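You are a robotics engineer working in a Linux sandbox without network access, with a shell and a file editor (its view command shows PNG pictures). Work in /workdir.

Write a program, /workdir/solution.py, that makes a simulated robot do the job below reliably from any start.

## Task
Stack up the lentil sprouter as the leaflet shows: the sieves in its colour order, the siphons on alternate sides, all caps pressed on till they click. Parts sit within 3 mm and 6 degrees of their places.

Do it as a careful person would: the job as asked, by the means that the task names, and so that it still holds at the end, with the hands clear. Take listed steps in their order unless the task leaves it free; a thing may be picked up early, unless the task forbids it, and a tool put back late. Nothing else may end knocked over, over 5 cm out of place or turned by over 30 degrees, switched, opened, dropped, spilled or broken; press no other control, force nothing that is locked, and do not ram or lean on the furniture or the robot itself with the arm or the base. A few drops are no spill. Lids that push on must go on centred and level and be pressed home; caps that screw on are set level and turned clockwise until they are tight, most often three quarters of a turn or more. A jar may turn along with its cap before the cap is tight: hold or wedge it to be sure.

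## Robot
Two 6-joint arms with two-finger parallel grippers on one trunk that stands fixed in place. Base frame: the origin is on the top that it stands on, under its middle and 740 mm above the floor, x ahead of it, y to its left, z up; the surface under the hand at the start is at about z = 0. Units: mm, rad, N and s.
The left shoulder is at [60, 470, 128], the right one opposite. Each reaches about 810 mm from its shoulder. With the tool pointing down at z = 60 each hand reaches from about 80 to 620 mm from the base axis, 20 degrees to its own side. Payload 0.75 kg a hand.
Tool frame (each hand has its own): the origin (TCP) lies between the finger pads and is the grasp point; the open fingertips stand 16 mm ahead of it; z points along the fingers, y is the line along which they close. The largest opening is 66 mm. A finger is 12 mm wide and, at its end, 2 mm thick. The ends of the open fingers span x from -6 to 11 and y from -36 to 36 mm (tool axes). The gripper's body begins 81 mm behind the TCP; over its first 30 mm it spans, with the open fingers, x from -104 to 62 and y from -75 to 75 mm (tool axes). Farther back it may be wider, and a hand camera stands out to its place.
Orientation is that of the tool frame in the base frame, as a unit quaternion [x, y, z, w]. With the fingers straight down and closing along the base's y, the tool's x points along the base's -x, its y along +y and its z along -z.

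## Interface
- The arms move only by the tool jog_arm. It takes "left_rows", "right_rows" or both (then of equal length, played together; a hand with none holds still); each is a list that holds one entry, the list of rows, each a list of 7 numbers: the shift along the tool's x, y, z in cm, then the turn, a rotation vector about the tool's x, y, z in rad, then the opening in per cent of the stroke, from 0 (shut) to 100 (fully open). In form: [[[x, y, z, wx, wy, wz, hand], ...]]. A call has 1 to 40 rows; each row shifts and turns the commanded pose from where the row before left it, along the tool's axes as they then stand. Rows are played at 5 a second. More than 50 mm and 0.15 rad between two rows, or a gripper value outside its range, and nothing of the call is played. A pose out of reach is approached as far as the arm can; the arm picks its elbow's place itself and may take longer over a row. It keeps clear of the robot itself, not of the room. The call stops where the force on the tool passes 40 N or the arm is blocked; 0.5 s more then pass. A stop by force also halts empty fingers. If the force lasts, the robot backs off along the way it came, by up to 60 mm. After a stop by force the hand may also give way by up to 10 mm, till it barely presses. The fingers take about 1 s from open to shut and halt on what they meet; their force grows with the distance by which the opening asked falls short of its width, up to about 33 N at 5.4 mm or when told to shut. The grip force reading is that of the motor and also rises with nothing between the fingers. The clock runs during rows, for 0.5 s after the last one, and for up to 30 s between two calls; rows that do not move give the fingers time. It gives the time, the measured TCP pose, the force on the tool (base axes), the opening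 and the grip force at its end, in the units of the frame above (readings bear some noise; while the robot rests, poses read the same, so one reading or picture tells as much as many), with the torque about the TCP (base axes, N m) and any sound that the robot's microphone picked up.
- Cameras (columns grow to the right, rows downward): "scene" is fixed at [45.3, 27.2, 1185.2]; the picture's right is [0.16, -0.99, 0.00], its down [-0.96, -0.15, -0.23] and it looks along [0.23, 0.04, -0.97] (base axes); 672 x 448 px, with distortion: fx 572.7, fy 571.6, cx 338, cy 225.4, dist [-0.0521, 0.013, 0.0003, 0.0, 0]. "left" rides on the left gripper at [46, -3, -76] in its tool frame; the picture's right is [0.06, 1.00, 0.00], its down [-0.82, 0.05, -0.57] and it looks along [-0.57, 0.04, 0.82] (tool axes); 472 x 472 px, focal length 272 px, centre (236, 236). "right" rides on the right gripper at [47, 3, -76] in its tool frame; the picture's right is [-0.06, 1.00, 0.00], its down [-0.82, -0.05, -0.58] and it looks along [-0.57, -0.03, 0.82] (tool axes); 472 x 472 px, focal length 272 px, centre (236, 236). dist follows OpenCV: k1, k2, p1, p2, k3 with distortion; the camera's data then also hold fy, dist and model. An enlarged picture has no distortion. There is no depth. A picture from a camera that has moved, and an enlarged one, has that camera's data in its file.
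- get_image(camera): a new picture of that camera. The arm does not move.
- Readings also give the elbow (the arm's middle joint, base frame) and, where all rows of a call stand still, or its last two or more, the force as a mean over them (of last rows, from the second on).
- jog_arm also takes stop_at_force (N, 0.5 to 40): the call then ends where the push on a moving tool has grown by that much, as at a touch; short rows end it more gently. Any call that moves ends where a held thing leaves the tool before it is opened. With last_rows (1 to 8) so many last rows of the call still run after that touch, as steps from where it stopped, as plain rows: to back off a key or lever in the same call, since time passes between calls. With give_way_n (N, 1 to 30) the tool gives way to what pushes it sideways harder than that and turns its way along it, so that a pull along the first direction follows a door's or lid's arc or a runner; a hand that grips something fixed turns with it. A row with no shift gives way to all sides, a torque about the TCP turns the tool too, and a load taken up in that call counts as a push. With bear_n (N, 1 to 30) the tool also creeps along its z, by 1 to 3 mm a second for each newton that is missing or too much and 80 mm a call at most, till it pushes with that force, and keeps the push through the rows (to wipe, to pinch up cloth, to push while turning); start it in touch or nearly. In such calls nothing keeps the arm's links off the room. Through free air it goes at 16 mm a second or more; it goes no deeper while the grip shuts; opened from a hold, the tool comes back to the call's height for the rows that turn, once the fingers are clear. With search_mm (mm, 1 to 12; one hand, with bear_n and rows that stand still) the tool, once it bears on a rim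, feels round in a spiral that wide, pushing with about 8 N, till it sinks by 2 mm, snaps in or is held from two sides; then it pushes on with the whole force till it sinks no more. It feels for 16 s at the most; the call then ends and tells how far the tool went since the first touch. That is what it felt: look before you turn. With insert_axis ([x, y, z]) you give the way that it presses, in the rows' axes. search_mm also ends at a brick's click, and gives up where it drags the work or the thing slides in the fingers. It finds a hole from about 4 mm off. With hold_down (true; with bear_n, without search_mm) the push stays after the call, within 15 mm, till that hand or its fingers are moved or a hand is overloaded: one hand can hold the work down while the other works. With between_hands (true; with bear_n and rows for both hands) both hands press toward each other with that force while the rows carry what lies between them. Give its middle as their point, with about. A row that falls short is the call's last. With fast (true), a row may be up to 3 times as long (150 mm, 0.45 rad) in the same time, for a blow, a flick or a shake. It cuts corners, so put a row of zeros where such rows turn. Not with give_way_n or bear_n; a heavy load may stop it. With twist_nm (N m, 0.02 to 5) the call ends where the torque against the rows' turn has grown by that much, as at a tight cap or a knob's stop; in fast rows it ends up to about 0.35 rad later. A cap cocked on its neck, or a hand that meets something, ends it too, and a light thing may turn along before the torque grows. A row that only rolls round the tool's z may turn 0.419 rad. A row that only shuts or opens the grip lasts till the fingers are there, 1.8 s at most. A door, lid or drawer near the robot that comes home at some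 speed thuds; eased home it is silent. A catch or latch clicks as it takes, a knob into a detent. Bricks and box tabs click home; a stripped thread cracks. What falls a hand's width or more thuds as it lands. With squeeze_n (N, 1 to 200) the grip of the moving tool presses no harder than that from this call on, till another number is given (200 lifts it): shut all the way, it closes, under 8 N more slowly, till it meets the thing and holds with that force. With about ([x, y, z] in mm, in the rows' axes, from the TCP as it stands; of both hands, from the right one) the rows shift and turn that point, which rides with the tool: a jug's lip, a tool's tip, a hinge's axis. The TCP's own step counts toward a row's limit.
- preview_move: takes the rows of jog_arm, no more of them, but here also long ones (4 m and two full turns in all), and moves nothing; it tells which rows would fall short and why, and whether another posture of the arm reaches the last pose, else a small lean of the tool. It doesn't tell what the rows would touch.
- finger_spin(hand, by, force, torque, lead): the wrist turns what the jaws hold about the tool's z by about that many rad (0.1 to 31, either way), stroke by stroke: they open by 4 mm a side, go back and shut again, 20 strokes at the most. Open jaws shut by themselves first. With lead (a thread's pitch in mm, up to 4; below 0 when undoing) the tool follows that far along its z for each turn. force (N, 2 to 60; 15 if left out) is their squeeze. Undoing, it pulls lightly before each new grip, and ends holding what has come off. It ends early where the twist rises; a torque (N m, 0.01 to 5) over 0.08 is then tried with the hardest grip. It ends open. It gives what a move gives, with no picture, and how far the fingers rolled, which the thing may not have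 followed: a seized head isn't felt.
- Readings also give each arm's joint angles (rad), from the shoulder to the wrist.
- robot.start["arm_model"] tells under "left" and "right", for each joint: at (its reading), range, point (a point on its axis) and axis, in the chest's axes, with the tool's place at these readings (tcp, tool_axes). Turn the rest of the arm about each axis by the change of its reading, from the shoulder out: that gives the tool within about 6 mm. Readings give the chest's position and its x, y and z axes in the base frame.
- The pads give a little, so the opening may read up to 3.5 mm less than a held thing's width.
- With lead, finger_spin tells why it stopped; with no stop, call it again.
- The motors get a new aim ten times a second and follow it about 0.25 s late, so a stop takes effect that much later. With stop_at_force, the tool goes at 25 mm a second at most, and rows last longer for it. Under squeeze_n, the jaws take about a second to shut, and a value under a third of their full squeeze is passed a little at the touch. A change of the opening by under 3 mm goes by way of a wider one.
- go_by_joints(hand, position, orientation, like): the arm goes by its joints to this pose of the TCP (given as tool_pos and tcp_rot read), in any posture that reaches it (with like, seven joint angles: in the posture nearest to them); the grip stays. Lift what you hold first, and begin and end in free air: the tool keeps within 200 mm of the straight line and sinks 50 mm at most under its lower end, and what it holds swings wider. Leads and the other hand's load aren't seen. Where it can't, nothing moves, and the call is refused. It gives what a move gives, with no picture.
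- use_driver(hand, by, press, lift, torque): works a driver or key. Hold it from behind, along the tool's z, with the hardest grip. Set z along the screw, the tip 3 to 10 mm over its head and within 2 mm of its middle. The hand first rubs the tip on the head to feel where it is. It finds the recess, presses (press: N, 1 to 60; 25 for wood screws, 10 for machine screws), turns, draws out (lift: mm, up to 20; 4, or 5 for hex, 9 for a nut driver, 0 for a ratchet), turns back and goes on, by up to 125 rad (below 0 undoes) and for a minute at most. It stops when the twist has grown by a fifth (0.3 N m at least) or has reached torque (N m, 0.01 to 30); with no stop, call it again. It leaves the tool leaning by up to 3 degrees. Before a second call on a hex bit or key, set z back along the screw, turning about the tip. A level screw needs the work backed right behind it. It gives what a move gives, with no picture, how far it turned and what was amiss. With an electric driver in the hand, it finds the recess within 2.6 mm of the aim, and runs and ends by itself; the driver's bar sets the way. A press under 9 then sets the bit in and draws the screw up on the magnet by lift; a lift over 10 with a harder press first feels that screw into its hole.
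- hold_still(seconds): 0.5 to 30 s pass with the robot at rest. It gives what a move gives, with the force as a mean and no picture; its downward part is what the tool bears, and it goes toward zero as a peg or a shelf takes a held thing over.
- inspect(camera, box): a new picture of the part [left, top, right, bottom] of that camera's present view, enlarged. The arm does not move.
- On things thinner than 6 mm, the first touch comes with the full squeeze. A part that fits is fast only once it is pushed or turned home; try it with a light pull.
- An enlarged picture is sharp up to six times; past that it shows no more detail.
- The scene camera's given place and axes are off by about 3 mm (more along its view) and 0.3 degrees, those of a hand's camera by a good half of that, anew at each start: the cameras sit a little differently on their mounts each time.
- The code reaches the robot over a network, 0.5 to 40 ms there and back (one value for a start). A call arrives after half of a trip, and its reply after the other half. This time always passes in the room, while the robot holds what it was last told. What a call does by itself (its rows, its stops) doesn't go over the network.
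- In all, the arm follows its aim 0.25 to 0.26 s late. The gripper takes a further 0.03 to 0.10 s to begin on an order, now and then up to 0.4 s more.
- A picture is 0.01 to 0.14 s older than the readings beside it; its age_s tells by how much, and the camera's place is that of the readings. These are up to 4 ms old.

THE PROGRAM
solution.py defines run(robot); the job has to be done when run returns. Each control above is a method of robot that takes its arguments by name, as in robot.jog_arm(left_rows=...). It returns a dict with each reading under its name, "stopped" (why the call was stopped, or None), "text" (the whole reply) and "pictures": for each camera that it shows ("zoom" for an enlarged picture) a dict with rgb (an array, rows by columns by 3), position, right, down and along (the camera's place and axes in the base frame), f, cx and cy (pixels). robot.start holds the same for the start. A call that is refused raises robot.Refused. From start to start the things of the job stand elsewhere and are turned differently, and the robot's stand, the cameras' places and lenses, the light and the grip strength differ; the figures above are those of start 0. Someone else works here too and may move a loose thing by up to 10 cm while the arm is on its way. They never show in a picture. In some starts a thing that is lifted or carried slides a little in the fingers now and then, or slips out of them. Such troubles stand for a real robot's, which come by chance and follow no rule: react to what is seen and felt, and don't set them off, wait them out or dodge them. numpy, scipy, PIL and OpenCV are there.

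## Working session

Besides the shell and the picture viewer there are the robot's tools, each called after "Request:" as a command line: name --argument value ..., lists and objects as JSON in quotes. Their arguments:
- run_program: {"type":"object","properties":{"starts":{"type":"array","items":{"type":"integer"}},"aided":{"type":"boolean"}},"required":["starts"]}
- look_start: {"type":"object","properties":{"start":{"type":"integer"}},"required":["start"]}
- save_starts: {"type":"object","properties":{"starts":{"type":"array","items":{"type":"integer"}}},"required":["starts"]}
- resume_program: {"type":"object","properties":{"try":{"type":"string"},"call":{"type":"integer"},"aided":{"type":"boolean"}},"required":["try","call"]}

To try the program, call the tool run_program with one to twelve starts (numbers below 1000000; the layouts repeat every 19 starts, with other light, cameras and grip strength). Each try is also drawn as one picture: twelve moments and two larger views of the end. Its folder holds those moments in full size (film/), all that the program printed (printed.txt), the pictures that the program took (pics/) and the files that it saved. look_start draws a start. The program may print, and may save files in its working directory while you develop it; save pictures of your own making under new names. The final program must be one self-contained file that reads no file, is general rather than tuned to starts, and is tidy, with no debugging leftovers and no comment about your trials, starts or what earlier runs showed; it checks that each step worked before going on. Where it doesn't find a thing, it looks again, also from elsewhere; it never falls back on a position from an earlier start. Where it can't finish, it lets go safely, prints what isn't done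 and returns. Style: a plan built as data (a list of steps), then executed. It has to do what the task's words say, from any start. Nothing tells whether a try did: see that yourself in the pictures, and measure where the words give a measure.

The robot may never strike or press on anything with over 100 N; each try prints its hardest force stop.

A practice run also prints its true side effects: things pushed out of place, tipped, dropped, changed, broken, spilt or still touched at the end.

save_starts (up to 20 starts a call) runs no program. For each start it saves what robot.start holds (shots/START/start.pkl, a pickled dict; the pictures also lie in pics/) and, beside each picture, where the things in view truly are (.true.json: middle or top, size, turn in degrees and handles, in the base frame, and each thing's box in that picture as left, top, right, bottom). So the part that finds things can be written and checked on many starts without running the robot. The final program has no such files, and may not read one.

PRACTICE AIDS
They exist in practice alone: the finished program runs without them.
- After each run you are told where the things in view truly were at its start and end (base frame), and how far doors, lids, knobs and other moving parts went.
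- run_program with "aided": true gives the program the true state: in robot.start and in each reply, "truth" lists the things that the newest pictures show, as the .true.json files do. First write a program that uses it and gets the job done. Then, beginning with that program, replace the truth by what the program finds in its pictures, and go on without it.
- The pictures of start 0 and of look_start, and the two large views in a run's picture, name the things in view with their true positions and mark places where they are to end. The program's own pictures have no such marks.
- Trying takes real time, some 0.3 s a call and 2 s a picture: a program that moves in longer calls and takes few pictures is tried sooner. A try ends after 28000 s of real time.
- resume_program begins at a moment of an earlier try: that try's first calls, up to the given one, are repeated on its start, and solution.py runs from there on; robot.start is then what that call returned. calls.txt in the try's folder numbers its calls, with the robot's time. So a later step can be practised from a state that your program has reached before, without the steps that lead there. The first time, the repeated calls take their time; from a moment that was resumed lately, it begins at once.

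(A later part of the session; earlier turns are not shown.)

```bash
cd /workdir && cat src/c_fit.py src/f_cell.py | grep -v "^ *\(trace\|show\)("
```

```text
# ---------------------------------------------------------------- fitting shapes to a picture

class View:
    """A picture without distortion, and the camera that took it."""

    def __init__(self, picture, lens):
        self.rgb = picture["rgb"].astype(np.float32)
        self.focal = picture["f"]
        self.centre = np.array([picture["cx"], picture["cy"]]) - 0.5
        self.lens = lens
        self.camera = lens.frame
        self.blocked = np.zeros(self.rgb.shape[:2], np.uint8)
        self.claimed = np.zeros(self.rgb.shape[:2], np.float32)
        self.balls = np.zeros((0, 4))

    @property
    def eye(self):
        return self.camera[:3, 3]

    def local(self, points):
        return (points - self.eye) @ self.camera[:3, :3]

    def pixels(self, points):
        local = self.local(points)
        return self.centre + self.focal * local[..., :2] / np.maximum(local[..., 2:], 1.0)

    def scale(self, point):
        """Pixels to a millimetre at that point."""
        return self.focal / max(self.local(point)[2], 60.0)

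    def shows(self, pixels, border=2):
        size = np.array(self.blocked.shape[::-1])
        whole = np.clip(np.round(pixels), 0, size - 1).astype(int)
        inside = ((pixels >= border) & (pixels <= size - 1 - border)).all(-1)
        return inside & (self.blocked[whole[..., 1], whole[..., 0]] == 0)

    def sees(self, points, covers=()):
        """Which points are in the picture, with neither an arm nor a cover before them."""
        seen = self.shows(self.pixels(points)) & ~behind_balls(self.balls, points, self.eye)
        seen[seen] = ~hidden_by(covers, points[seen], self.eye, 1.0)
        return seen


def behind_balls(balls, points, eye):
    rays, centres = points - eye, balls[:, :3] - eye
    along = unit(rays) @ centres.T
    return (((centres ** 2).sum(1) - along ** 2 < balls[:, 3] ** 2)
            & (along < norm(rays, axis=1)[:, None]) & (along > 0)).any(1)


def camera_of(picture):
    axes = np.array([picture[name] for name in ("right", "down", "along")]).T
    return pose(picture["position"], Rotation.from_matrix(axes).as_matrix())


def sample(image, pixels):
    """Values of image between its pixels; pixels is rows x columns x 2."""
    return cv2.remap(image, pixels.astype(np.float32), None, cv2.INTER_LINEAR,
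                     borderMode=cv2.BORDER_REPLICATE)


def hidden_by(bodies, points, eye, margin):
    hidden = np.zeros(len(points), bool)
    for solids, frame in bodies:
        back = inv(frame)
        for solid in solids:
            hidden |= solid.hides(apply(back, points), apply(back, eye), margin)
    return hidden


def silhouette(view, shape, frame):
    """The outline of a shape and of its marks: points, normals in the picture and tints."""
    eye = apply(inv(frame), view.eye)
    pieces = [solid.outline(eye) for solid in shape.opaque]
    points, tangents, outward = (np.vstack(columns) @ frame[:3, :3].T for columns in zip(*pieces))
    points += frame[:3, 3]
    tinted = np.arange(len(points)) < sum(len(piece[0]) for piece in pieces[:len(shape.solids)])
    pixels = view.pixels(points)
    normals = unit(view.pixels(points + 0.1 * tangents) - pixels)[:, ::-1] * (1, -1)
    normals *= np.sign((normals * (view.pixels(points + 0.1 * outward) - pixels)).sum(1))[:, None]
    behind = points + unit(outward) * 0.7 + 200 * unit(points - view.eye)
    facing, outer = ~hidden_by([(shape.opaque, frame)], np.r_[points, behind],
                               view.eye, -0.15).reshape(2, -1)
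    tinted &= outer
    return points[facing], normals[facing], np.outer(tinted[facing], shape.tint(frame[2, 3]))


def contour(view, shape, frame, covers=()):
    """The visible part of the silhouette, and its share of the whole."""
    points, normals, tints = silhouette(view, shape, frame)
    seen = view.sees(points, covers)
    return points[seen], normals[seen], tints[seen], seen.mean()


def edges_across(view, pixels, normals, tints, reach):
    """The strongest colour steps on each normal: their distances (pixels) and merits (0 to 1)."""
    steps = np.arange(-np.ceil(reach) - 1.5, np.ceil(reach) + 2, 0.5)
    lines = pixels[:, None] + steps[:, None] * normals[:, None]
    sideways = (normals[:, ::-1] * (1, -1))[:, None]
    colours = sum(sample(view.rgb, lines + k * sideways) for k in (-1.2, 0, 1.2)) / 3
    change = (colours[:, :-3] - colours[:, 3:]) / (
        (colours[:, :-3] + colours[:, 3:]).mean(2, keepdims=True) / 2 + 25)
    change = 1.8 * change - 0.8 * change.mean(2, keepdims=True)
    size = norm(change, axis=2)
    left, middle, right = size[:, :-2], size[:, 1:-1], size[:, 2:]
    peak = (middle >= left) & (middle > right) & (middle > 0.05) & view.shows(lines[:, 2:-3], 1)
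    agrees = (change[:, 1:-1] * tints[:, None]).sum(2) / (middle + 1e-6)
    merits = peak * middle / (middle + 0.2) * np.clip(0.55 + 2 * agrees, 0.15, 1)
    merits *= 1 - sample(view.claimed, lines[:, 2:-3])
    places = steps[2:-3] + 0.25 + 0.25 * (left - right) / np.minimum(left + right - 2 * middle, -1e-6)
    best = np.argsort(-merits, axis=1)[:, :5]
    merits = np.take_along_axis(merits, best, 1)
    return np.where(merits > 0, np.take_along_axis(places, best, 1), 0), merits


def edge_rates(view, points, normals, origin):
    """How far each outline point moves along its normal (pixels) as its body is nudged."""
    local = view.local(points)
    slope = np.c_[normals, -(normals * local[:, :2]).sum(1) / local[:, 2]] * view.focal / local[:, 2:]
    slope = slope @ view.camera[:3, :3].T
    return np.c_[slope, np.cross(points - origin, slope)]


WORTH = 40.0        # how many independent points a long outline is worth
SWELL = 0.7         # how far blur may move a whole outline, in widths of an edge


@dataclass
class Fit:
    pose: np.ndarray
    support: float = 0.0        # share of the visible outline that lies on an edge
    detail: float = 0.0         # how strongly the marks show
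    share: float = 0.0          # share of the outline that is visible
    colour: np.ndarray = None
    purity: float = 0.0         # share of the outline that has the shape's colour within it
    overrun: float = 0.0        # share of the outline beyond which that colour goes on
    information: np.ndarray = None
    pull: np.ndarray = None


def fit(view, shape, guess, doubt, covers, start, reach):
    """Moves a shape from start until its outline lies on edges.

    guess and its covariance doubt hold the result in place where the picture does not. Blur may
    swell or shrink the whole outline, so that is fitted too, as a seventh unknown.
    """
    frame, scale = start, view.scale(start[:3, 3])
    finest = max(0.7, 0.22 * scale)
    stiffness = block_diag(inv(doubt), (SWELL * finest) ** -2)
    for widths in np.geomspace(max(reach * 0.6, finest), finest, 12).reshape(3, 4):
        points, normals, tints, share = contour(view, shape, frame, covers)
        pixels, tinted = view.pixels(points), tints.any(1)
        if tinted.sum() < 6:
            return Fit(frame)
        places, merits = edges_across(view, pixels, normals, tints, 2 * widths[0] + 1)
        rates = np.c_[edge_rates(view, points, normals, frame[:3, 3]), tinted]
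        strayed, step, rows = np.r_[offset(frame, guess), 0], np.zeros(7), np.arange(len(points))
        for width in np.repeat(widths, 2):
            misses = places - (rates @ step)[:, None]
            likely = merits * np.exp(-0.5 * (misses / width) ** 2)
            chosen = likely.argmax(1)
            weights = likely[rows, chosen] / (width * finest) * WORTH / (len(points) + 2 * WORTH)
            information = rates.T @ (rates * weights[:, None])
            step = np.linalg.solve(information + stiffness,
                                   rates.T @ (weights * places[rows, chosen]) - stiffness @ strayed)
        frame = nudged(frame, step[:6])
    information -= np.outer(information[6], information[6]) / (information + stiffness)[6, 6]
    matched = likely.max(1)
    beside = np.array([pixels + way * scale * normals for way in (-3, 3)])
    inside, outside = sample(view.rgb, beside[:, tinted])
    return Fit(frame, np.minimum(matched[tinted] / 0.4, 1).mean(),
               matched[~tinted].sum() / ((~tinted).sum() + 10), share, np.median(inside, 0),
               np.mean(colour_of(inside) == shape.colour), np.mean(colour_of(outside) == shape.colour),
               information[:6, :6], (stiffness @ (strayed + step))[:6])


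def slopes(rgb, tint, blur):
    """The directions in which a picture loses that tint; clear edges all count alike."""
    likeness = np.log(rgb + 25) @ (1.8 * tint - 0.8 * tint.mean()).astype(np.float32)
    slope = -np.dstack(np.gradient(cv2.GaussianBlur(likeness, (0, 0), blur))[::-1])
    return slope / (norm(slope, axis=2, keepdims=True) + np.float32(0.07 / blur))


def starts_near(view, shape, guess, doubt, covers):
    """The likeliest poses on a grid that spans the doubt, and the grid's pitch in pixels."""
    points, normals, tints, _ = contour(view, shape, guess, covers)
    picked = np.flatnonzero(tints.any(1))
    picked = picked[::len(picked) // 70 + 1]
    if len(picked) < 6:
        return [], 0.0
    points, normals = points[picked], normals[picked]
    root = np.linalg.cholesky(doubt)
    _, sizes, ways = np.linalg.svd(edge_rates(view, points, normals, guess[:3, 3]) @ root)
    sizes = sizes * np.sqrt(2 / len(points)) + 1e-6
    if sizes[0] < 1.5:
        return [guess], 1 + 2 * sizes[0]
    pitch = 2.0
    while np.prod(2 * (counts := (3.5 * sizes / pitch).astype(int)) + 1) > 30000:
        pitch *= 1.1
    pegs = np.indices(2 * counts + 1).reshape(6, -1).T - counts
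    pegs = pegs[norm(pegs * pitch / sizes, axis=1) < 3.8]
    grid = pegs * pitch / sizes
    steps = grid @ ways @ root.T
    turns = Rotation.from_rotvec(steps[:, 3:]).as_matrix().transpose(0, 2, 1)
    pixels = view.pixels((points - guess[:3, 3]) @ turns + (guess[:3, 3] + steps[:, :3])[:, None])
    slope = slopes(view.rgb, shape.tint(guess[2, 3]), 0.6 * pitch)
    scores = (sample(slope, pixels) * normals).sum(2).mean(1) - 0.004 * (grid ** 2).sum(1)
    starts = []
    while len(starts) < 3 and scores.max() > 0.05:
        best = scores.argmax()
        starts.append(nudged(guess, steps[best]))
        scores[scores < 0.6 * scores[best]] = 0
        scores[norm(pegs - pegs[best], axis=1) < 2.2] = 0
    return starts, 2 * pitch + 0.5


def locate(view, shape, guess, doubt, covers=()):
    starts, reach = starts_near(view, shape, guess, doubt, covers)
    return max((fit(view, shape, guess, doubt, covers, start, reach) for start in starts),
               key=lambda result: result.support, default=Fit(guess))


def from_above(view, level, cell=1.5):
    """The picture redrawn as a map of the plane at that height; None if it shows no table."""
    (near, far), (right, left) = TABLE
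    grid = np.dstack(np.meshgrid(np.arange(near, far, cell), np.arange(left, right, -cell), [level]))
    pixels = view.pixels(grid)
    shown = view.shows(pixels)
    if shown.sum() < 2000 or view.eye[2] < level + 60:
        return None
    part = np.ix_(*[np.arange(kept.min(), kept.max() + 1) for kept in np.nonzero(shown)])
    cx, cy = (view.eye - grid[part][0, 0])[:2] * (1, -1) / cell + 0.5
    picture = dict(rgb=sample(view.rgb, pixels[part]), f=(view.eye[2] - level) / cell, cx=cx, cy=cy)
    plan = View(picture, view.lens)
    plan.camera, plan.blocked = pose(view.eye, np.diag([1, -1, -1])), ~shown[part]
    return plan, grid[part]


def likely_places(view, shape, most, rest):
    """Poses as high and as sloping as rest where the picture looks like this shape, the best first."""
    mapped = from_above(view, apply(rest, UP * shape.level)[2])
    if mapped is None:
        return []
    plan, grid = mapped
    middle = grid[~plan.blocked].mean(0)
    half = int(1.3 * norm(shape.skin, axis=1).max() * plan.scale(middle)) + 3
    slope = slopes(plan.rgb, shape.tint(rest[2, 3]), 1.5) * ~plan.blocked[..., None]
    slope = cv2.copyMakeBorder(slope, half, half, half, half, cv2.BORDER_CONSTANT)
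    yaws, scores = np.arange(0, 2 * np.pi if tilt_of(rest) else max(shape.period, DEG), 5 * DEG), []
    for yaw in yaws:
        points, normals, tints = silhouette(plan, shape, flat(*middle[:2], 0, yaw) @ rest)
        pixels = plan.pixels(points) - plan.pixels(middle) + 0.7 * normals
        columns, rows = np.clip(np.round(pixels).astype(int).T + half, 0, 2 * half)
        stencil = np.zeros((2 * half + 1, 2 * half + 1, 2), np.float32)
        np.add.at(stencil, (rows, columns), normals * tints.any(1)[:, None] / tints.any(1).sum())
        scores.append(cv2.matchTemplate(slope, stencil, cv2.TM_CCORR))
    best, places = np.max(scores, axis=0), []
    while len(places) < most and best.max() > 0.2:
        row, column = np.unravel_index(best.argmax(), best.shape)
        yaw = yaws[np.argmax([score[row, column] for score in scores])]
        places.append(flat(*grid[row, column, :2], 0, yaw) @ rest)
        cv2.circle(best, (int(column), int(row)), half // 3 + 2, 0, -1)
    return places


# ---------------------------------------------------------------- looking

class Fingertips:
    """The edges of the fingers that their own camera sees; it stands in for a Shape."""

    EDGES = (((7, 0, 15.8), (-0.9, 0, 15.8), (0, -1, 0)),
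             ((-2.44, 0.15, 14.3), (-14.9, 3.6, -20.2), (0, -1, 0)),
             ((8.16, 1.98, 14.8), (12.72, 13.43, -9.2), (1, 0, 0)))

    def __init__(self, gap):
        self.gap, self.colour = gap, "black"
        self.solids = self.opaque = [self]

    def outline(self, _):
        pieces = [np.array(np.broadcast_arrays(np.linspace(a, b, 16) + (0, self.gap / 2, 0),
                                               unit(np.subtract(b, a)), out)) * (1, side, 1)
                  for a, b, out in self.EDGES for side in (1, -1)]
        return np.concatenate(pieces, axis=1)

    @staticmethod
    def tint(_):
        return -unit(np.ones(3))

    @staticmethod
    def hides(points, *_):
        return np.zeros(len(points), bool)


ON_TABLE = spread((6, 6, 0.2), (0.002, 0.002, 0.1))


def slots_along_y(view, frame):
    """Above zero if a sieve's slots run along its y axis, below zero if along its x axis."""
    ticks = np.arange(-28, 28, 0.5)
    points = apply(frame, np.dstack(np.meshgrid(ticks, ticks, [5.0])))
    hidden = ~view.sees(points.reshape(-1, 3)).reshape(points.shape[:2])
    if view.scale(frame[:3, 3]) < 1.2 or hidden.mean() > 0.35:
        return 0.0
    grey = np.log(sample(view.rgb, view.pixels(points)).mean(2) + 25)
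    sharp, blurred = (cv2.GaussianBlur(grey, (0, 0), width) for width in (0.7, 1.6))
    fine = np.ma.array(sharp - blurred, mask=hidden)
    across, along = (np.ma.median(fine, axis)[hidden.mean(axis) < 0.5].std() for axis in (0, 1))
    return (across - along) / (across + along + 0.01)


def is_other_sieve(shape, found):
    """Whether the outline found for a sieve plainly has the colour of another one."""
    if shape not in SIEVES.values() or not found.support or found.colour.max() > 245:
        return False
    return SIEVES.get(colour_of(found.colour), shape) is not shape


class Cell:
    """The robot and what it has seen of the table."""

    def __init__(self, robot):
        self.robot, self.belief = robot, Belief()
        self.overview = robot.start["pictures"]["scene"]
        self.lens = Body(self.belief, camera_of(self.overview), spread(4, 0.35 * DEG))
        self.arms = [Arm(self, "left", 1), Arm(self, "right", -1)]
        self.things = []
        self.stack = []
        self.lost = []          # things that were not, or did not stay, where they were seen
        self.clicked = False
        self.leeway = 0.0       # the share of the usual margins that moves may use up

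    def allow_less_room(self):
        self.leeway = min(self.leeway + 0.45, 0.9)

    def call(self, name, **arguments):
        reply = getattr(self.robot, name)(**arguments)
        for arm in self.arms:
            arm.note(arm.tool_in(reply))
            arm.gap = reply[arm.name + "_finger_gap"]
        for sound in re.findall("snap|pop", reply.get("heard", "")):
            self.clicked = sound == "snap"
        return reply

    def all_of(self, shape):
        return [thing for thing in self.things if thing.shape is shape]

    def view_from(self, arm):
        view = View(self.robot.get_image(camera=arm.name)["pictures"][arm.name], arm.lens)
        view.balls = arm.other.balls(arm.other.joints, arm.other.gap)
        if arm.lens.merit < 3 and arm.gap > STROKE - 2:
            tips = Body(self.belief, np.eye(4), spread(0.05, 0.001), arm, Fingertips(arm.gap))
            arm.lens.merit += self.measure(view, tips).support
        for side in (1, -1):
            pixels = view.pixels(apply(arm.frame, (FINGER + (0, arm.gap / 2, 0)) * (1, side, 1)))
            cv2.fillConvexPoly(view.blocked, cv2.convexHull(np.round(pixels).astype(np.int32)), 1)
        return view

    def zoom(self, point, scale):
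        """The scene camera's view round a point, with about scale pixels to a millimetre."""
        whole = View(self.overview, self.lens)
        size = np.array(whole.blocked.shape[::-1])
        half = size / 2 * np.clip(whole.scale(point) / scale, 1 / 6, 1)
        aside = whole.pixels(point) - whole.centre
        bent = 1 + self.overview.get("dist", [0])[0] * min(norm(aside / whole.focal), 1) ** 2
        middle = np.clip(whole.centre + aside * bent, half, size - half)
        box = np.r_[middle - half, middle + half].round(1).tolist()
        view = View(self.robot.inspect(camera="scene", box=box)["pictures"]["zoom"], self.lens)
        view.balls = np.vstack([arm.balls(arm.joints, arm.gap) for arm in self.arms])
        return view

    def tiles(self):
        """Enlarged views that together show as much of the table as the scene camera can."""
        spots = np.array(list(itertools.product(*[spaced(low + 60, high - 60, 40)
                                                  for low, high in TABLE], [20])))
        whole = View(self.overview, self.lens)
        spots = spots[whole.shows(whole.pixels(spots), 20)]
        while len(spots):
            pixels = whole.pixels(spots)
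            inner = np.outer([whole.scale(spot) for spot in spots], (250, 150))
            within = (abs(pixels[:, None] - pixels) < inner[:, None]).all(2)
            best = (within.sum(1) * within[:, pixels.sum(1).argmin()]).argmax()
            yield self.zoom(spots[best], 1.1)
            spots = spots[~within[best]]

    def covers(self, view, frame, but=None):
        """The things that may stand between the camera and a pose."""
        ray = unit(view.eye - frame[:3, 3])
        return [(thing.shape.screens, thing.frame) for thing in self.things if thing is not but
                and norm(np.cross(thing.place - frame[:3, 3], ray)) < 1.8 * thing.shape.girth + 90]

    def share_in_sight(self, view, thing):
        return contour(view, thing.shape, thing.frame, self.covers(view, thing.frame, thing))[3]

    def sight(self, view, thing, slack=0.0):
        """Looks for a thing near its expected pose; slack is a further doubt of that pose."""
        doubt = self.belief.between(thing, view.lens)[1] + spread(0.2, 0.15 * DEG) + slack
        view.camera = view.lens.frame
        self.claim_rims(view, but=thing)
        found = locate(view, thing.shape, thing.frame, doubt, self.covers(view, thing.frame, thing))
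        return Fit(thing.frame) if thing in self.loose() and is_other_sieve(thing.shape, found) else found

    def claim_rims(self, view, but):
        """Marks the bright rims of the topmost and of a held tray, which other outlines cling to."""
        view.claimed[:] = 0
        for tray in self.all_of(TRAY):
            if tray is not but and (tray.hand or tray in self.carriers()[-1:]):
                for pixel in np.round(view.pixels(contour(view, TRAY, tray.frame)[0])).astype(int):
                    cv2.circle(view.claimed, pixel.tolist(), 2, 0.7, -1)

    def measure(self, view, thing, enough=0.55):
        """Learns from a thing's outline if enough of it shows where it is expected."""
        found = self.sight(view, thing)
        if found.support > enough:
            trust = found.support ** 2
            self.belief.absorb(self.belief.between(thing, view.lens)[0], offset(found.pose, thing.frame),
                               trust * found.information, trust * found.pull)
            view.camera = view.lens.frame
        return found

    def track(self, view, things, slack):
        """Measures the first of things that may, all as one, have moved by about slack."""
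        thing = things[0]
        turn = twice(thing.hand.frame) if thing.hand else np.eye(6)
        still = self.sight(view, thing).support
        if still < 0.9 and thing.shape.girth * view.scale(thing.place) > 16 \
                and self.sight(view, thing, turn @ slack @ turn.T).support > max(still + 0.1, 0.6):
            self.belief.loosen(things, slack)
            self.measure(view, thing)
        return self.review(view, [thing]).get(thing, Fit(thing.frame))

    def tell_ends_apart(self, view, thing, found):
        """Turns a thing's pose round if its marks match better that way."""
        turn = flat(0, 0, 0, thing.shape.period)
        if thing.shape in SIEVES.values():
            evidence = slots_along_y(view, found.pose)
        else:
            other = found.pose @ turn
            evidence = found.share * (found.detail - fit(
                view, thing.shape, other, spread(0.3, 0.3 * DEG), (), other, 1).detail)
        thing.facing += evidence * view.scale(thing.place) ** 2
        if thing.facing < 0:
            thing.local, thing.facing = thing.local @ turn, -thing.facing

    def review(self, view, things=None):
        """Measures these things, or all that the picture should show well; returns the fits."""
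        shares = {thing: view.sees(apply(thing.frame, thing.shape.skin)).mean()
                  for thing in things or self.loose() + self.carriers()[-1:]}
        fits = {}
        for thing in sorted(shares, key=lambda thing: -shares[thing] * len(thing.shape.skin)):
            if shares[thing] > (0 if things else 0.6) and view.scale(thing.place) > 0.5:
                fits[thing] = found = self.measure(view, thing, 0.5 if things else 0.7)
                if found.support > 0.7 and thing.shape.period and thing in self.loose():
                    self.tell_ends_apart(view, thing, found)
        return fits

    def take_stock(self, view):
        """Forgets the loose things that the picture shows to be gone, and looks for missing ones."""
        fits = self.review(view)
        for thing in self.loose():
            if thing in fits and fits[thing].support < 0.5 and self.share_in_sight(view, thing) > 0.7 \
                    and self.sight(view, thing, ON_TABLE / 2).support < 0.8:
                self.forget(thing)
        self.discover([view])

    def forget(self, thing):
        thing.pass_to(None)
        self.things.remove(thing)
        self.lost.append(thing)

    def lost_at(self, shape):
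        return [thing.place for thing in self.lost if thing.shape is shape]

    def carriers(self):
        """The parts of the stack on which others are set, from the bottom up."""
        return [thing for thing in self.stack if thing.shape in (PAN, TRAY, LID)]

    def loose(self):
        return [thing for thing in self.things
                if thing.shape is not LEAFLET and not thing.hand and thing not in self.stack]

    def missing(self):
        return [shape for shape, count in PARTS.items() if len(self.all_of(shape)) < count]

    def ruled_out(self, shape, frame):
        """Whether something else stands there, or such a part was twice seen there in vain."""
        place, parts = frame[:3, 3], [(thing.shape, thing.frame) for thing in self.loose() + self.stack]
        crowded = any(norm(at[:2, 3] - place[:2]) < 0.7 * (other.girth + shape.girth) + margin
                      for others, margin in ((parts, 0), (FIXTURES, 20)) for other, at in others)
        inside = any((abs(apply(inv(at), place)) < other.skin.max(0))[:2].all() for other, at in parts)
        return crowded or inside or sum(norm(lost - place) < 25 for lost in self.lost_at(shape)) > 1

    def sightings(self, view, shape, guesses):
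        """The merit and the pose, relative to the camera, of each guess that proves right."""
        for guess in guesses:
            rates = lever(guess[:3, 3] - view.eye) @ view.lens.rates()
            found = locate(view, shape, guess, ON_TABLE / 3 + rates @ self.belief.doubt @ rates.T,
                           self.covers(view, guess))
            merit = found.support * found.share ** 0.4
            part_of_another = shape.colour == "green" and found.overrun > 0.15
            if merit > shape.likeness and colour_of(found.colour) == shape.colour and not part_of_another:
                yield merit, inv(view.camera) @ found.pose

    def discover(self, views):
        """Looks all over these pictures for the parts that are missing."""
        sightings = []
        for view, shape in itertools.product(views, self.missing()):
            view.camera = view.lens.frame
            guesses = [guess for guess in likely_places(view, shape, PARTS[shape] + 4, pose())
                       if not self.ruled_out(shape, guess) and view.scale(guess[:3, 3]) > 0.6]
            sightings += [(*sighting, view, shape) for sighting in self.sightings(view, shape, guesses)]
        for _, seen, view, shape in sorted(sightings, key=lambda sighting: -sighting[0]):
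            view.camera = view.lens.frame
            frame = view.camera @ seen
            ray = frame[:3, 3] - view.eye
            frame = flat(*(view.eye - ray * view.eye[2] / ray[2]), yaw_of(frame))
            if shape in self.missing() and not self.ruled_out(shape, frame):
                self.add(view, shape, frame, ON_TABLE)

    def add(self, view, shape, frame, doubt):
        self.things.append(Body(self.belief, frame, doubt, shape=shape))
        self.review(view, self.things[-1:])

    def discover_leaflet(self, view):
        """The leaflet leans back somewhere along the far side of the table."""
        facing_robot = flat(0, 0, 0, -90 * DEG) @ pose(turn=rot((60 * DEG, 0, 0)))
        doubt = spread((50, 110, 3), np.array([0.3, 1, 6]) * DEG)
        found = locate(view, LEAFLET, shifted(facing_robot, (TABLE[0][1] - 110, 60, 140)), doubt)
        if found.support > 0.6 and found.share > 0.35:
            self.add(view, LEAFLET, found.pose, spread(4, DEG))


def read_panel(view, frame, level):
    """A sieve's colour and whether its siphon is on the right; None if that is unclear.

    The leaflet has three rows of five panels, and every second one from the third on adds a
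    sieve: it shows in the panel's list of parts and again in the drawing.
    """
    row, column = divmod(2 + 2 * level, 5)
    points = apply(frame, np.dstack(np.meshgrid(80 * column - 200 + np.arange(80),
                                                117.6 - 86.4 * row - np.arange(44), [0])))
    panel = hue_of(sample(view.rgb, view.pixels(points)))
    panel -= np.median(panel, axis=(0, 1))
    listed, drawing = panel[3:14, 33:52].reshape(-1, 2), panel[22:]
    hue = listed[np.argsort(-norm(listed, axis=1))[:30]].mean(0)
    drawn = (norm(drawing, axis=2) > norm(hue) / 2) & (unit(drawing) @ unit(hue) > 0.93)
    if norm(hue) < 0.13 or drawn.sum() < 40 or not view.sees(points[::4, 10:71:4].reshape(-1, 3)).all():
        return None
    colour = max(SIEVES, key=lambda name: hue @ unit(np.subtract(COLOURS[name][0], COLOURS["white"][0])))
    return colour, np.median(np.nonzero(drawn)[1]) < 40
```

```bash
cd /workdir && cat src/g_plan.py | grep -v "^ *\(trace\|show\)("
```

```text
# ---------------------------------------------------------------- grasps and ways

PAD = np.array([2.5, 0.0, 9.0])
LEANS = np.arange(-48, 49, 8) * DEG
LIFT = 65.0                         # the length of the straight way to and from a grasp
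TAKING, LETTING_GO = 17.0, 7.0      # how much wider than a thing the fingers then open
AWKWARD = 9.0                       # the cost of a route at which a detour is considered


def walls(cell):
    """The table stands in a corner; its walls may begin just beyond the outermost things."""
    far, left = np.max([(740, 610), *[thing.place[:2] + thing.shape.girth + 60 for thing in cell.things
                                      if thing.shape is not LEAFLET]], axis=0)
    return [(WALL, flat(far + 1000, 0)), (WALL, flat(0, left + 1000)), (WALL, flat(0, -1680))]


class Obstacles:
    """What an arm must keep clear of."""

    def __init__(self, arm, without=(), extra=(), leeway=0.0):
        bodies = [TABLE_TOP, *FIXTURES, *walls(arm.cell), *extra]
        bodies += [(thing.shape, thing.frame) for thing in arm.cell.things
                   if thing.hand is not arm and thing not in without]
        self.hulls = np.vstack([shape.hull for shape, _ in bodies]).T[..., None]
        self.backs = np.array([inv(frame) for shape, frame in bodies for _ in shape.hull])
        self.arm, self.leeway = arm, max(leeway, arm.cell.leeway)

    def room(self, balls):
        """The free distance round each ball."""
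        x, y, z = (self.backs[:, :3, :3] @ balls[:, :3].T + self.backs[:, :3, 3:]).transpose(1, 0, 2)
        centre, _, long, wide, inner, bottom, outer, top = self.hulls
        dx, dy = abs(x - centre) - long, abs(y) - wide
        radius = np.hypot(np.maximum(dx, 0), np.maximum(dy, 0)) + np.minimum(np.maximum(dx, dy), 0)
        aside = np.maximum(radius - outer, np.where(inner > FILLED, inner - radius, FILLED))
        above = np.maximum(z - top, bottom - z)
        apart = np.hypot(np.maximum(aside, 0), np.maximum(above, 0))
        return (apart + np.minimum(np.maximum(aside, above), 0)).min(0) - balls[:, 3]

    def cost(self, tool, gap, away):
        """How awkward it is to come to a tool pose from that far away; infinite if impossible."""
        arm, gap = self.arm, min(gap, STROKE)
        ends = np.array([arm.joints_for(tool), arm.joints_for(shifted(tool, away))])
        slack = np.minimum(ends - LOWEST, HIGHEST - ends).min(0)
        if slack.min() < -0.1 * self.leeway or np.ptp(ends, axis=0).max() > 1.2 + self.leeway:
            return np.inf
        balls = np.vstack([arm.balls(joints, gap) for joints in ends])
        spare = (self.room(balls) / (1.5 + 0.25 * balls[:, 3])).min()
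        if spare < 1 - self.leeway:
            return np.inf
        drawbacks = np.exp([*-slack / (0.1, 0.1, 0.25, 0.1, 0.1, 0.1),
                            1 - arm.off_own_foot(ends[0], gap) / 6,
                            *[-(norm(ends - joints, axis=1).min() / 0.35) ** 2 for joints in arm.balked]])
        return 3 / spare ** 2 + 3 * drawbacks.sum() + 0.05 * ends[0, 5] ** 2

    def best_grasps(self, frame, options, away, spare):
        """For each family the cost and its cheapest grasp at frame, the fingers open by spare."""
        best = {}
        for grasp in options:
            cost = self.cost(frame @ grasp.tool, grasp.width + spare, away)
            if cost < best.get(grasp.family, [np.inf])[0]:
                best[grasp.family] = cost, grasp
        return best

    def takes(self, frame, options):
        return self.best_grasps(frame, options, self.arm.way_up(frame[:3, 3]) * LIFT, TAKING)


@dataclass(eq=False)
class Grasp:
    tool: np.ndarray        # in the thing's frame
    width: float
    family: tuple           # grasps of one family differ only by a symmetry of the thing
    cost: float


@cache
def grasps(shape, from_below=False):
    if shape is TRAY:
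        holds = [((x, y, 30), 3, turn + half, cost) for side in (1, -1) for half in (0, 180)
                 for x, y, turn, cost in ((0, side * 41.1, 0, 0), (25, side * 41.1, 0, 0.8),
                                          (-25, side * 41.1, 0, 0.8), (side * 58.6, 0, 90, 0.5))]
    elif shape is LID:
        holds = [((HANDLE_X, 0, 22), width, turn + half, cost) for half in (0, 180)
                 for width, turn, cost in ((13.5, 90, 0), (35, 0, 1.5))]
    elif shape is FUNNEL:
        holds = [((0, 0, 6), 50, 0, 0) if from_below else ((0, 0, 39.5), 12, 0, 0)]
    elif shape in (CAP, VENT):
        holds = [((0, 0, 13 if shape is CAP else 11.5), 2 * shape.girth, 0, 0)]
    else:
        holds = [((0, 0, 16.5), 12, turn, 0) for turn in range(0, 180, 20)]
    upright = np.eye(4) if from_below else DOWN
    # At its widest lean a hand can take a cap that lies on its side, though only with the very tips.
    tips = dict.fromkeys(LEANS[[0, -1]], PAD + 4.5 * UP) if shape is CAP else {}
    return [Grasp(way @ flat(*point, turn * DEG) @ upright @ pose(turn=rot((0, -lean, 0)))
                  @ pose(-tips.get(lean, PAD)),
                  width, (index, lean), cost + ((lean + 4 * DEG) / (26 * DEG)) ** 2)
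            for index, (point, width, turn, cost) in enumerate(holds)
            for way in shape.turns for lean in LEANS]


@dataclass
class Route:
    """One arm's share in bringing a thing somewhere."""

    cost: float = np.inf
    arm: Arm = None
    grasp: Grasp = None
    target: np.ndarray = None


def cheapest(routes):
    return min(routes, key=lambda route: route.cost, default=Route())


def joined(arm, takes, puts, target):
    """The best route that takes a thing with one of takes and leaves it with one of puts."""
    return cheapest([Route(grasp.cost + cost + puts[family][0], arm, grasp, target)
                     for family, (cost, grasp) in takes.items() if family in puts])


def direct_route(cell, thing, source, target, rise, extra=()):
    routes, options = [], grasps(thing.shape, target[2, 2] < 0)
    for arm in cell.arms:
        obstacles = Obstacles(arm, [thing], extra)
        puts = obstacles.best_grasps(target, options, UP * rise, LETTING_GO)
        fitting = [grasp for grasp in options if grasp.family in puts]
        routes.append(joined(arm, obstacles.takes(source, fitting), puts, target))
    return cheapest(routes)


def free_poses(cell, thing):
    """Poses for a thing on free parts of the table, those handiest for both arms first."""
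    spots = np.array(list(itertools.product(range(120, 480, 20), range(-400, 401, 20))), float)
    room = np.full(len(spots), 60.0)
    for shape, frame in FIXTURES + [(t.shape, t.frame) for t in cell.things if t is not thing]:
        apart = norm(spots[:, None] - apply(frame, shape.skin)[:, :2], axis=2).min(1)
        room = np.minimum(room, apart - norm(thing.shape.skin[:, :2], axis=1).max())
        room[norm(spots - frame[:2, 3], axis=1) < shape.girth] = 0
    reach = np.max([norm(spots - arm.shoulder[:2], axis=1) for arm in cell.arms], axis=0)
    from_stack = norm(spots - cell.stack[0].place[:2], axis=1)
    chosen = []
    for index in np.argsort(reach - 2 * room - np.minimum(from_stack, 200)):
        if room[index] > 10 and all(norm(spots[index] - spot) > 70 for spot in chosen):
            chosen.append(spots[index])
    yaws = yaw_of(cell.stack[0].frame) + np.arange(0, 2 * np.pi / thing.shape.ways, np.pi / 2)
    return [flat(*spot, 0, yaw) for spot in chosen for yaw in yaws]


def relay_route(cell, thing, target, rise):
    """The best route to a free place from which the thing can then be taken to target."""
    best = Route()
    for stop in free_poses(cell, thing):
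        route = direct_route(cell, thing, thing.frame, stop, LIFT)
        if route.cost < best.cost:
            route.cost += direct_route(cell, thing, stop, target, rise).cost
            best = cheapest([best, route])
        if best.cost < AWKWARD:
            break
    return best


def between_balls(some, others):
    return (norm(some[:, None, :3] - others[:, :3], axis=2) - some[:, 3:] - others[:, 3]).min()


def hand_over_routes(giver, thing, takes, target, rise):
    """The giver's and the taker's routes that turn a thing over between their hands.

    takes holds the giver's possible grasps; the taker comes from the thing's other end.
    """
    taker, from_below = giver.other, target[2, 2] < 0
    giving, taking = Obstacles(giver, [thing]), Obstacles(taker, [thing])
    puts = taking.best_grasps(target, grasps(thing.shape, from_below), UP * rise, LETTING_GO)
    given = [grasp for grasp in grasps(thing.shape, not from_below) if grasp.family in takes]
    taken = [grasp for grasp in grasps(thing.shape, from_below) if grasp.family in puts]
    toward_giver = np.array([0, giver.side, 0])
    turn = rot((np.pi / 2 * giver.side * (-1 if from_below else 1), 0, 0))
    pairs = [(Route(), Route())]
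    for place in itertools.product((170, 230), (-50, 0, 50), (300, 380, 460)):
        meeting = pose(place, turn)
        gives = giving.best_grasps(meeting, given, toward_giver * LIFT, TAKING)
        first = joined(giver, takes, gives, meeting)
        second = joined(taker, taking.best_grasps(meeting, taken, -toward_giver * LIFT, TAKING), puts, target)
        if first.arm and second.arm:
            hands = [arm.balls(arm.joints_for(meeting @ grasp.tool), STROKE)
                     for arm, grasp in ((giver, gives[first.grasp.family][1]), (taker, second.grasp))]
            if between_balls(*[balls[balls[:, 3] > 15] for balls in hands]) > 40:
                pairs.append((first, second))
    return min(pairs, key=lambda pair: pair[0].cost + pair[1].cost)


def lookouts(arm, sights, busy, slant):
    """Two postures from which an arm's camera sees each group of points in sights.

    They look past the busy balls, about slant off the upright and as nearly crosswise as can be.
    """
    obstacles, points = Obstacles(arm), np.vstack(sights)
    middle = (points.min(0) + points.max(0)) / 2
    toward = np.arctan2(*(middle - arm.shoulder)[1::-1])
    camera_to_tool = pose(turn=rot((0, 20 * DEG, 0))) @ pose(-arm.mount[:3, 3])
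    best = {}
    for bearing, flatter, farther, roll in itertools.product(
            np.arange(-90, 91, 15) * DEG, (0, 10, -10, 20), (0, 45, 110), (0, 50, -50, 100, -100)):
        tool = flat(*middle, toward + bearing) @ pose(turn=rot((0, -slant - flatter * DEG, 0))) \
            @ DOWN @ flat(0, 0, -200 - farther, roll * DEG) @ camera_to_tool
        cost, so_far = (flatter / 11) ** 2 + farther / 40, best.get(bearing, [np.inf])[0]
        if cost > so_far or (cost := cost + obstacles.cost(tool, STROKE, 0 * UP)) >= so_far:
            continue
        joints, eye = arm.joints_for(tool), apply(tool, arm.mount[:3, 3])
        cost += sum(4 * behind_balls(busy[0], sight, eye).mean() for sight in sights)
        if cost < so_far and between_balls(arm.balls(joints, STROKE), np.vstack(busy)) > 30:
            best[bearing] = cost, joints
    if not best:
        raise Trouble(f"the {arm.name} hand has no place to look from")
    pair = min(itertools.combinations_with_replacement(best, 2),
               key=lambda two: best[two[0]][0] + best[two[1]][0] + 8 * np.cos(two[0] - two[1]) ** 2)
    return [best[bearing][1] for bearing in sorted(pair, key=lambda bearing: -best[bearing][0])]


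def detours(arm, goal):
    """Postures by way of which an arm might get to goal: drawn in, raised or strewn about."""
    vias = []
    for joints in (arm.joints, goal):
        tool = arm.tool_at(joints)
        inward = unit((arm.shoulder - tool[:3, 3]) * (1, 1, 0))
        beside = [arm.joints_for(shifted(tool, inward * back + UP * up))
                  for back in (0, 50, 120, 220) for up in (0, 40, 100, 170, 240) if back or up]
        vias += [via for via in beside if abs(via - joints).max() < 2]
    strewn = np.random.default_rng(0).normal((0, -0.2, 0.1, 0, 0, 0), 0.3, (30, 6))
    return np.clip([*vias, *np.linspace(arm.joints, goal, 30) + strewn], LOWEST, HIGHEST)


def way_to(arm, goal):
    """Joint waypoints that bring an arm and its load to goal, clear of everything."""
    obstacles, fence = Obstacles(arm), arm.other.balls(arm.other.joints, arm.other.gap)
    load = apply(arm.load.local, arm.load.shape.skin) if arm.load else np.zeros((0, 3))

    def room(joints):
        balls = np.vstack([arm.balls(joints, max(arm.gap, arm.opening)),
                           np.c_[apply(arm.tool_at(joints), load), np.zeros(len(load))]])
        return min(obstacles.room(balls).min(), between_balls(balls, fence))

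    def free(joints):
        return room(joints) > min(22 - 16 * obstacles.leeway,
                                  *[spare - 3 + 40 * abs(joints - end).max() for end, spare in ends])

    @cache
    def clear(a, b):
        count = int((abs(nodes[b] - nodes[a]) * (25, 25, 25, 12, 12, 7)).max()) + 2
        return all(map(free, np.linspace(nodes[a], nodes[b], count)))

    ends = [(joints, room(joints)) for joints in (arm.joints, goal)]
    nodes = np.array([arm.joints, goal, *filter(free, detours(arm, goal))])
    lengths = norm((nodes[:, None] - nodes) * (2, 2, 2, 1, 1, 0.3), axis=2) + 0.2
    for _ in range(600):
        left, onward = dijkstra(lengths, indices=1, return_predecessors=True)
        if left[0] == np.inf:
            break
        way = [0]
        while way[-1] != 1 and clear(way[-1], onward[way[-1]]):
            way.append(onward[way[-1]])
        if way[-1] == 1:
            return list(nodes[way[1:]])
        lengths[onward[way[-1]], way[-1]] = np.inf
    arm.cell.allow_less_room()
    raise Trouble(f"there is no clear way for the {arm.name} arm")
```

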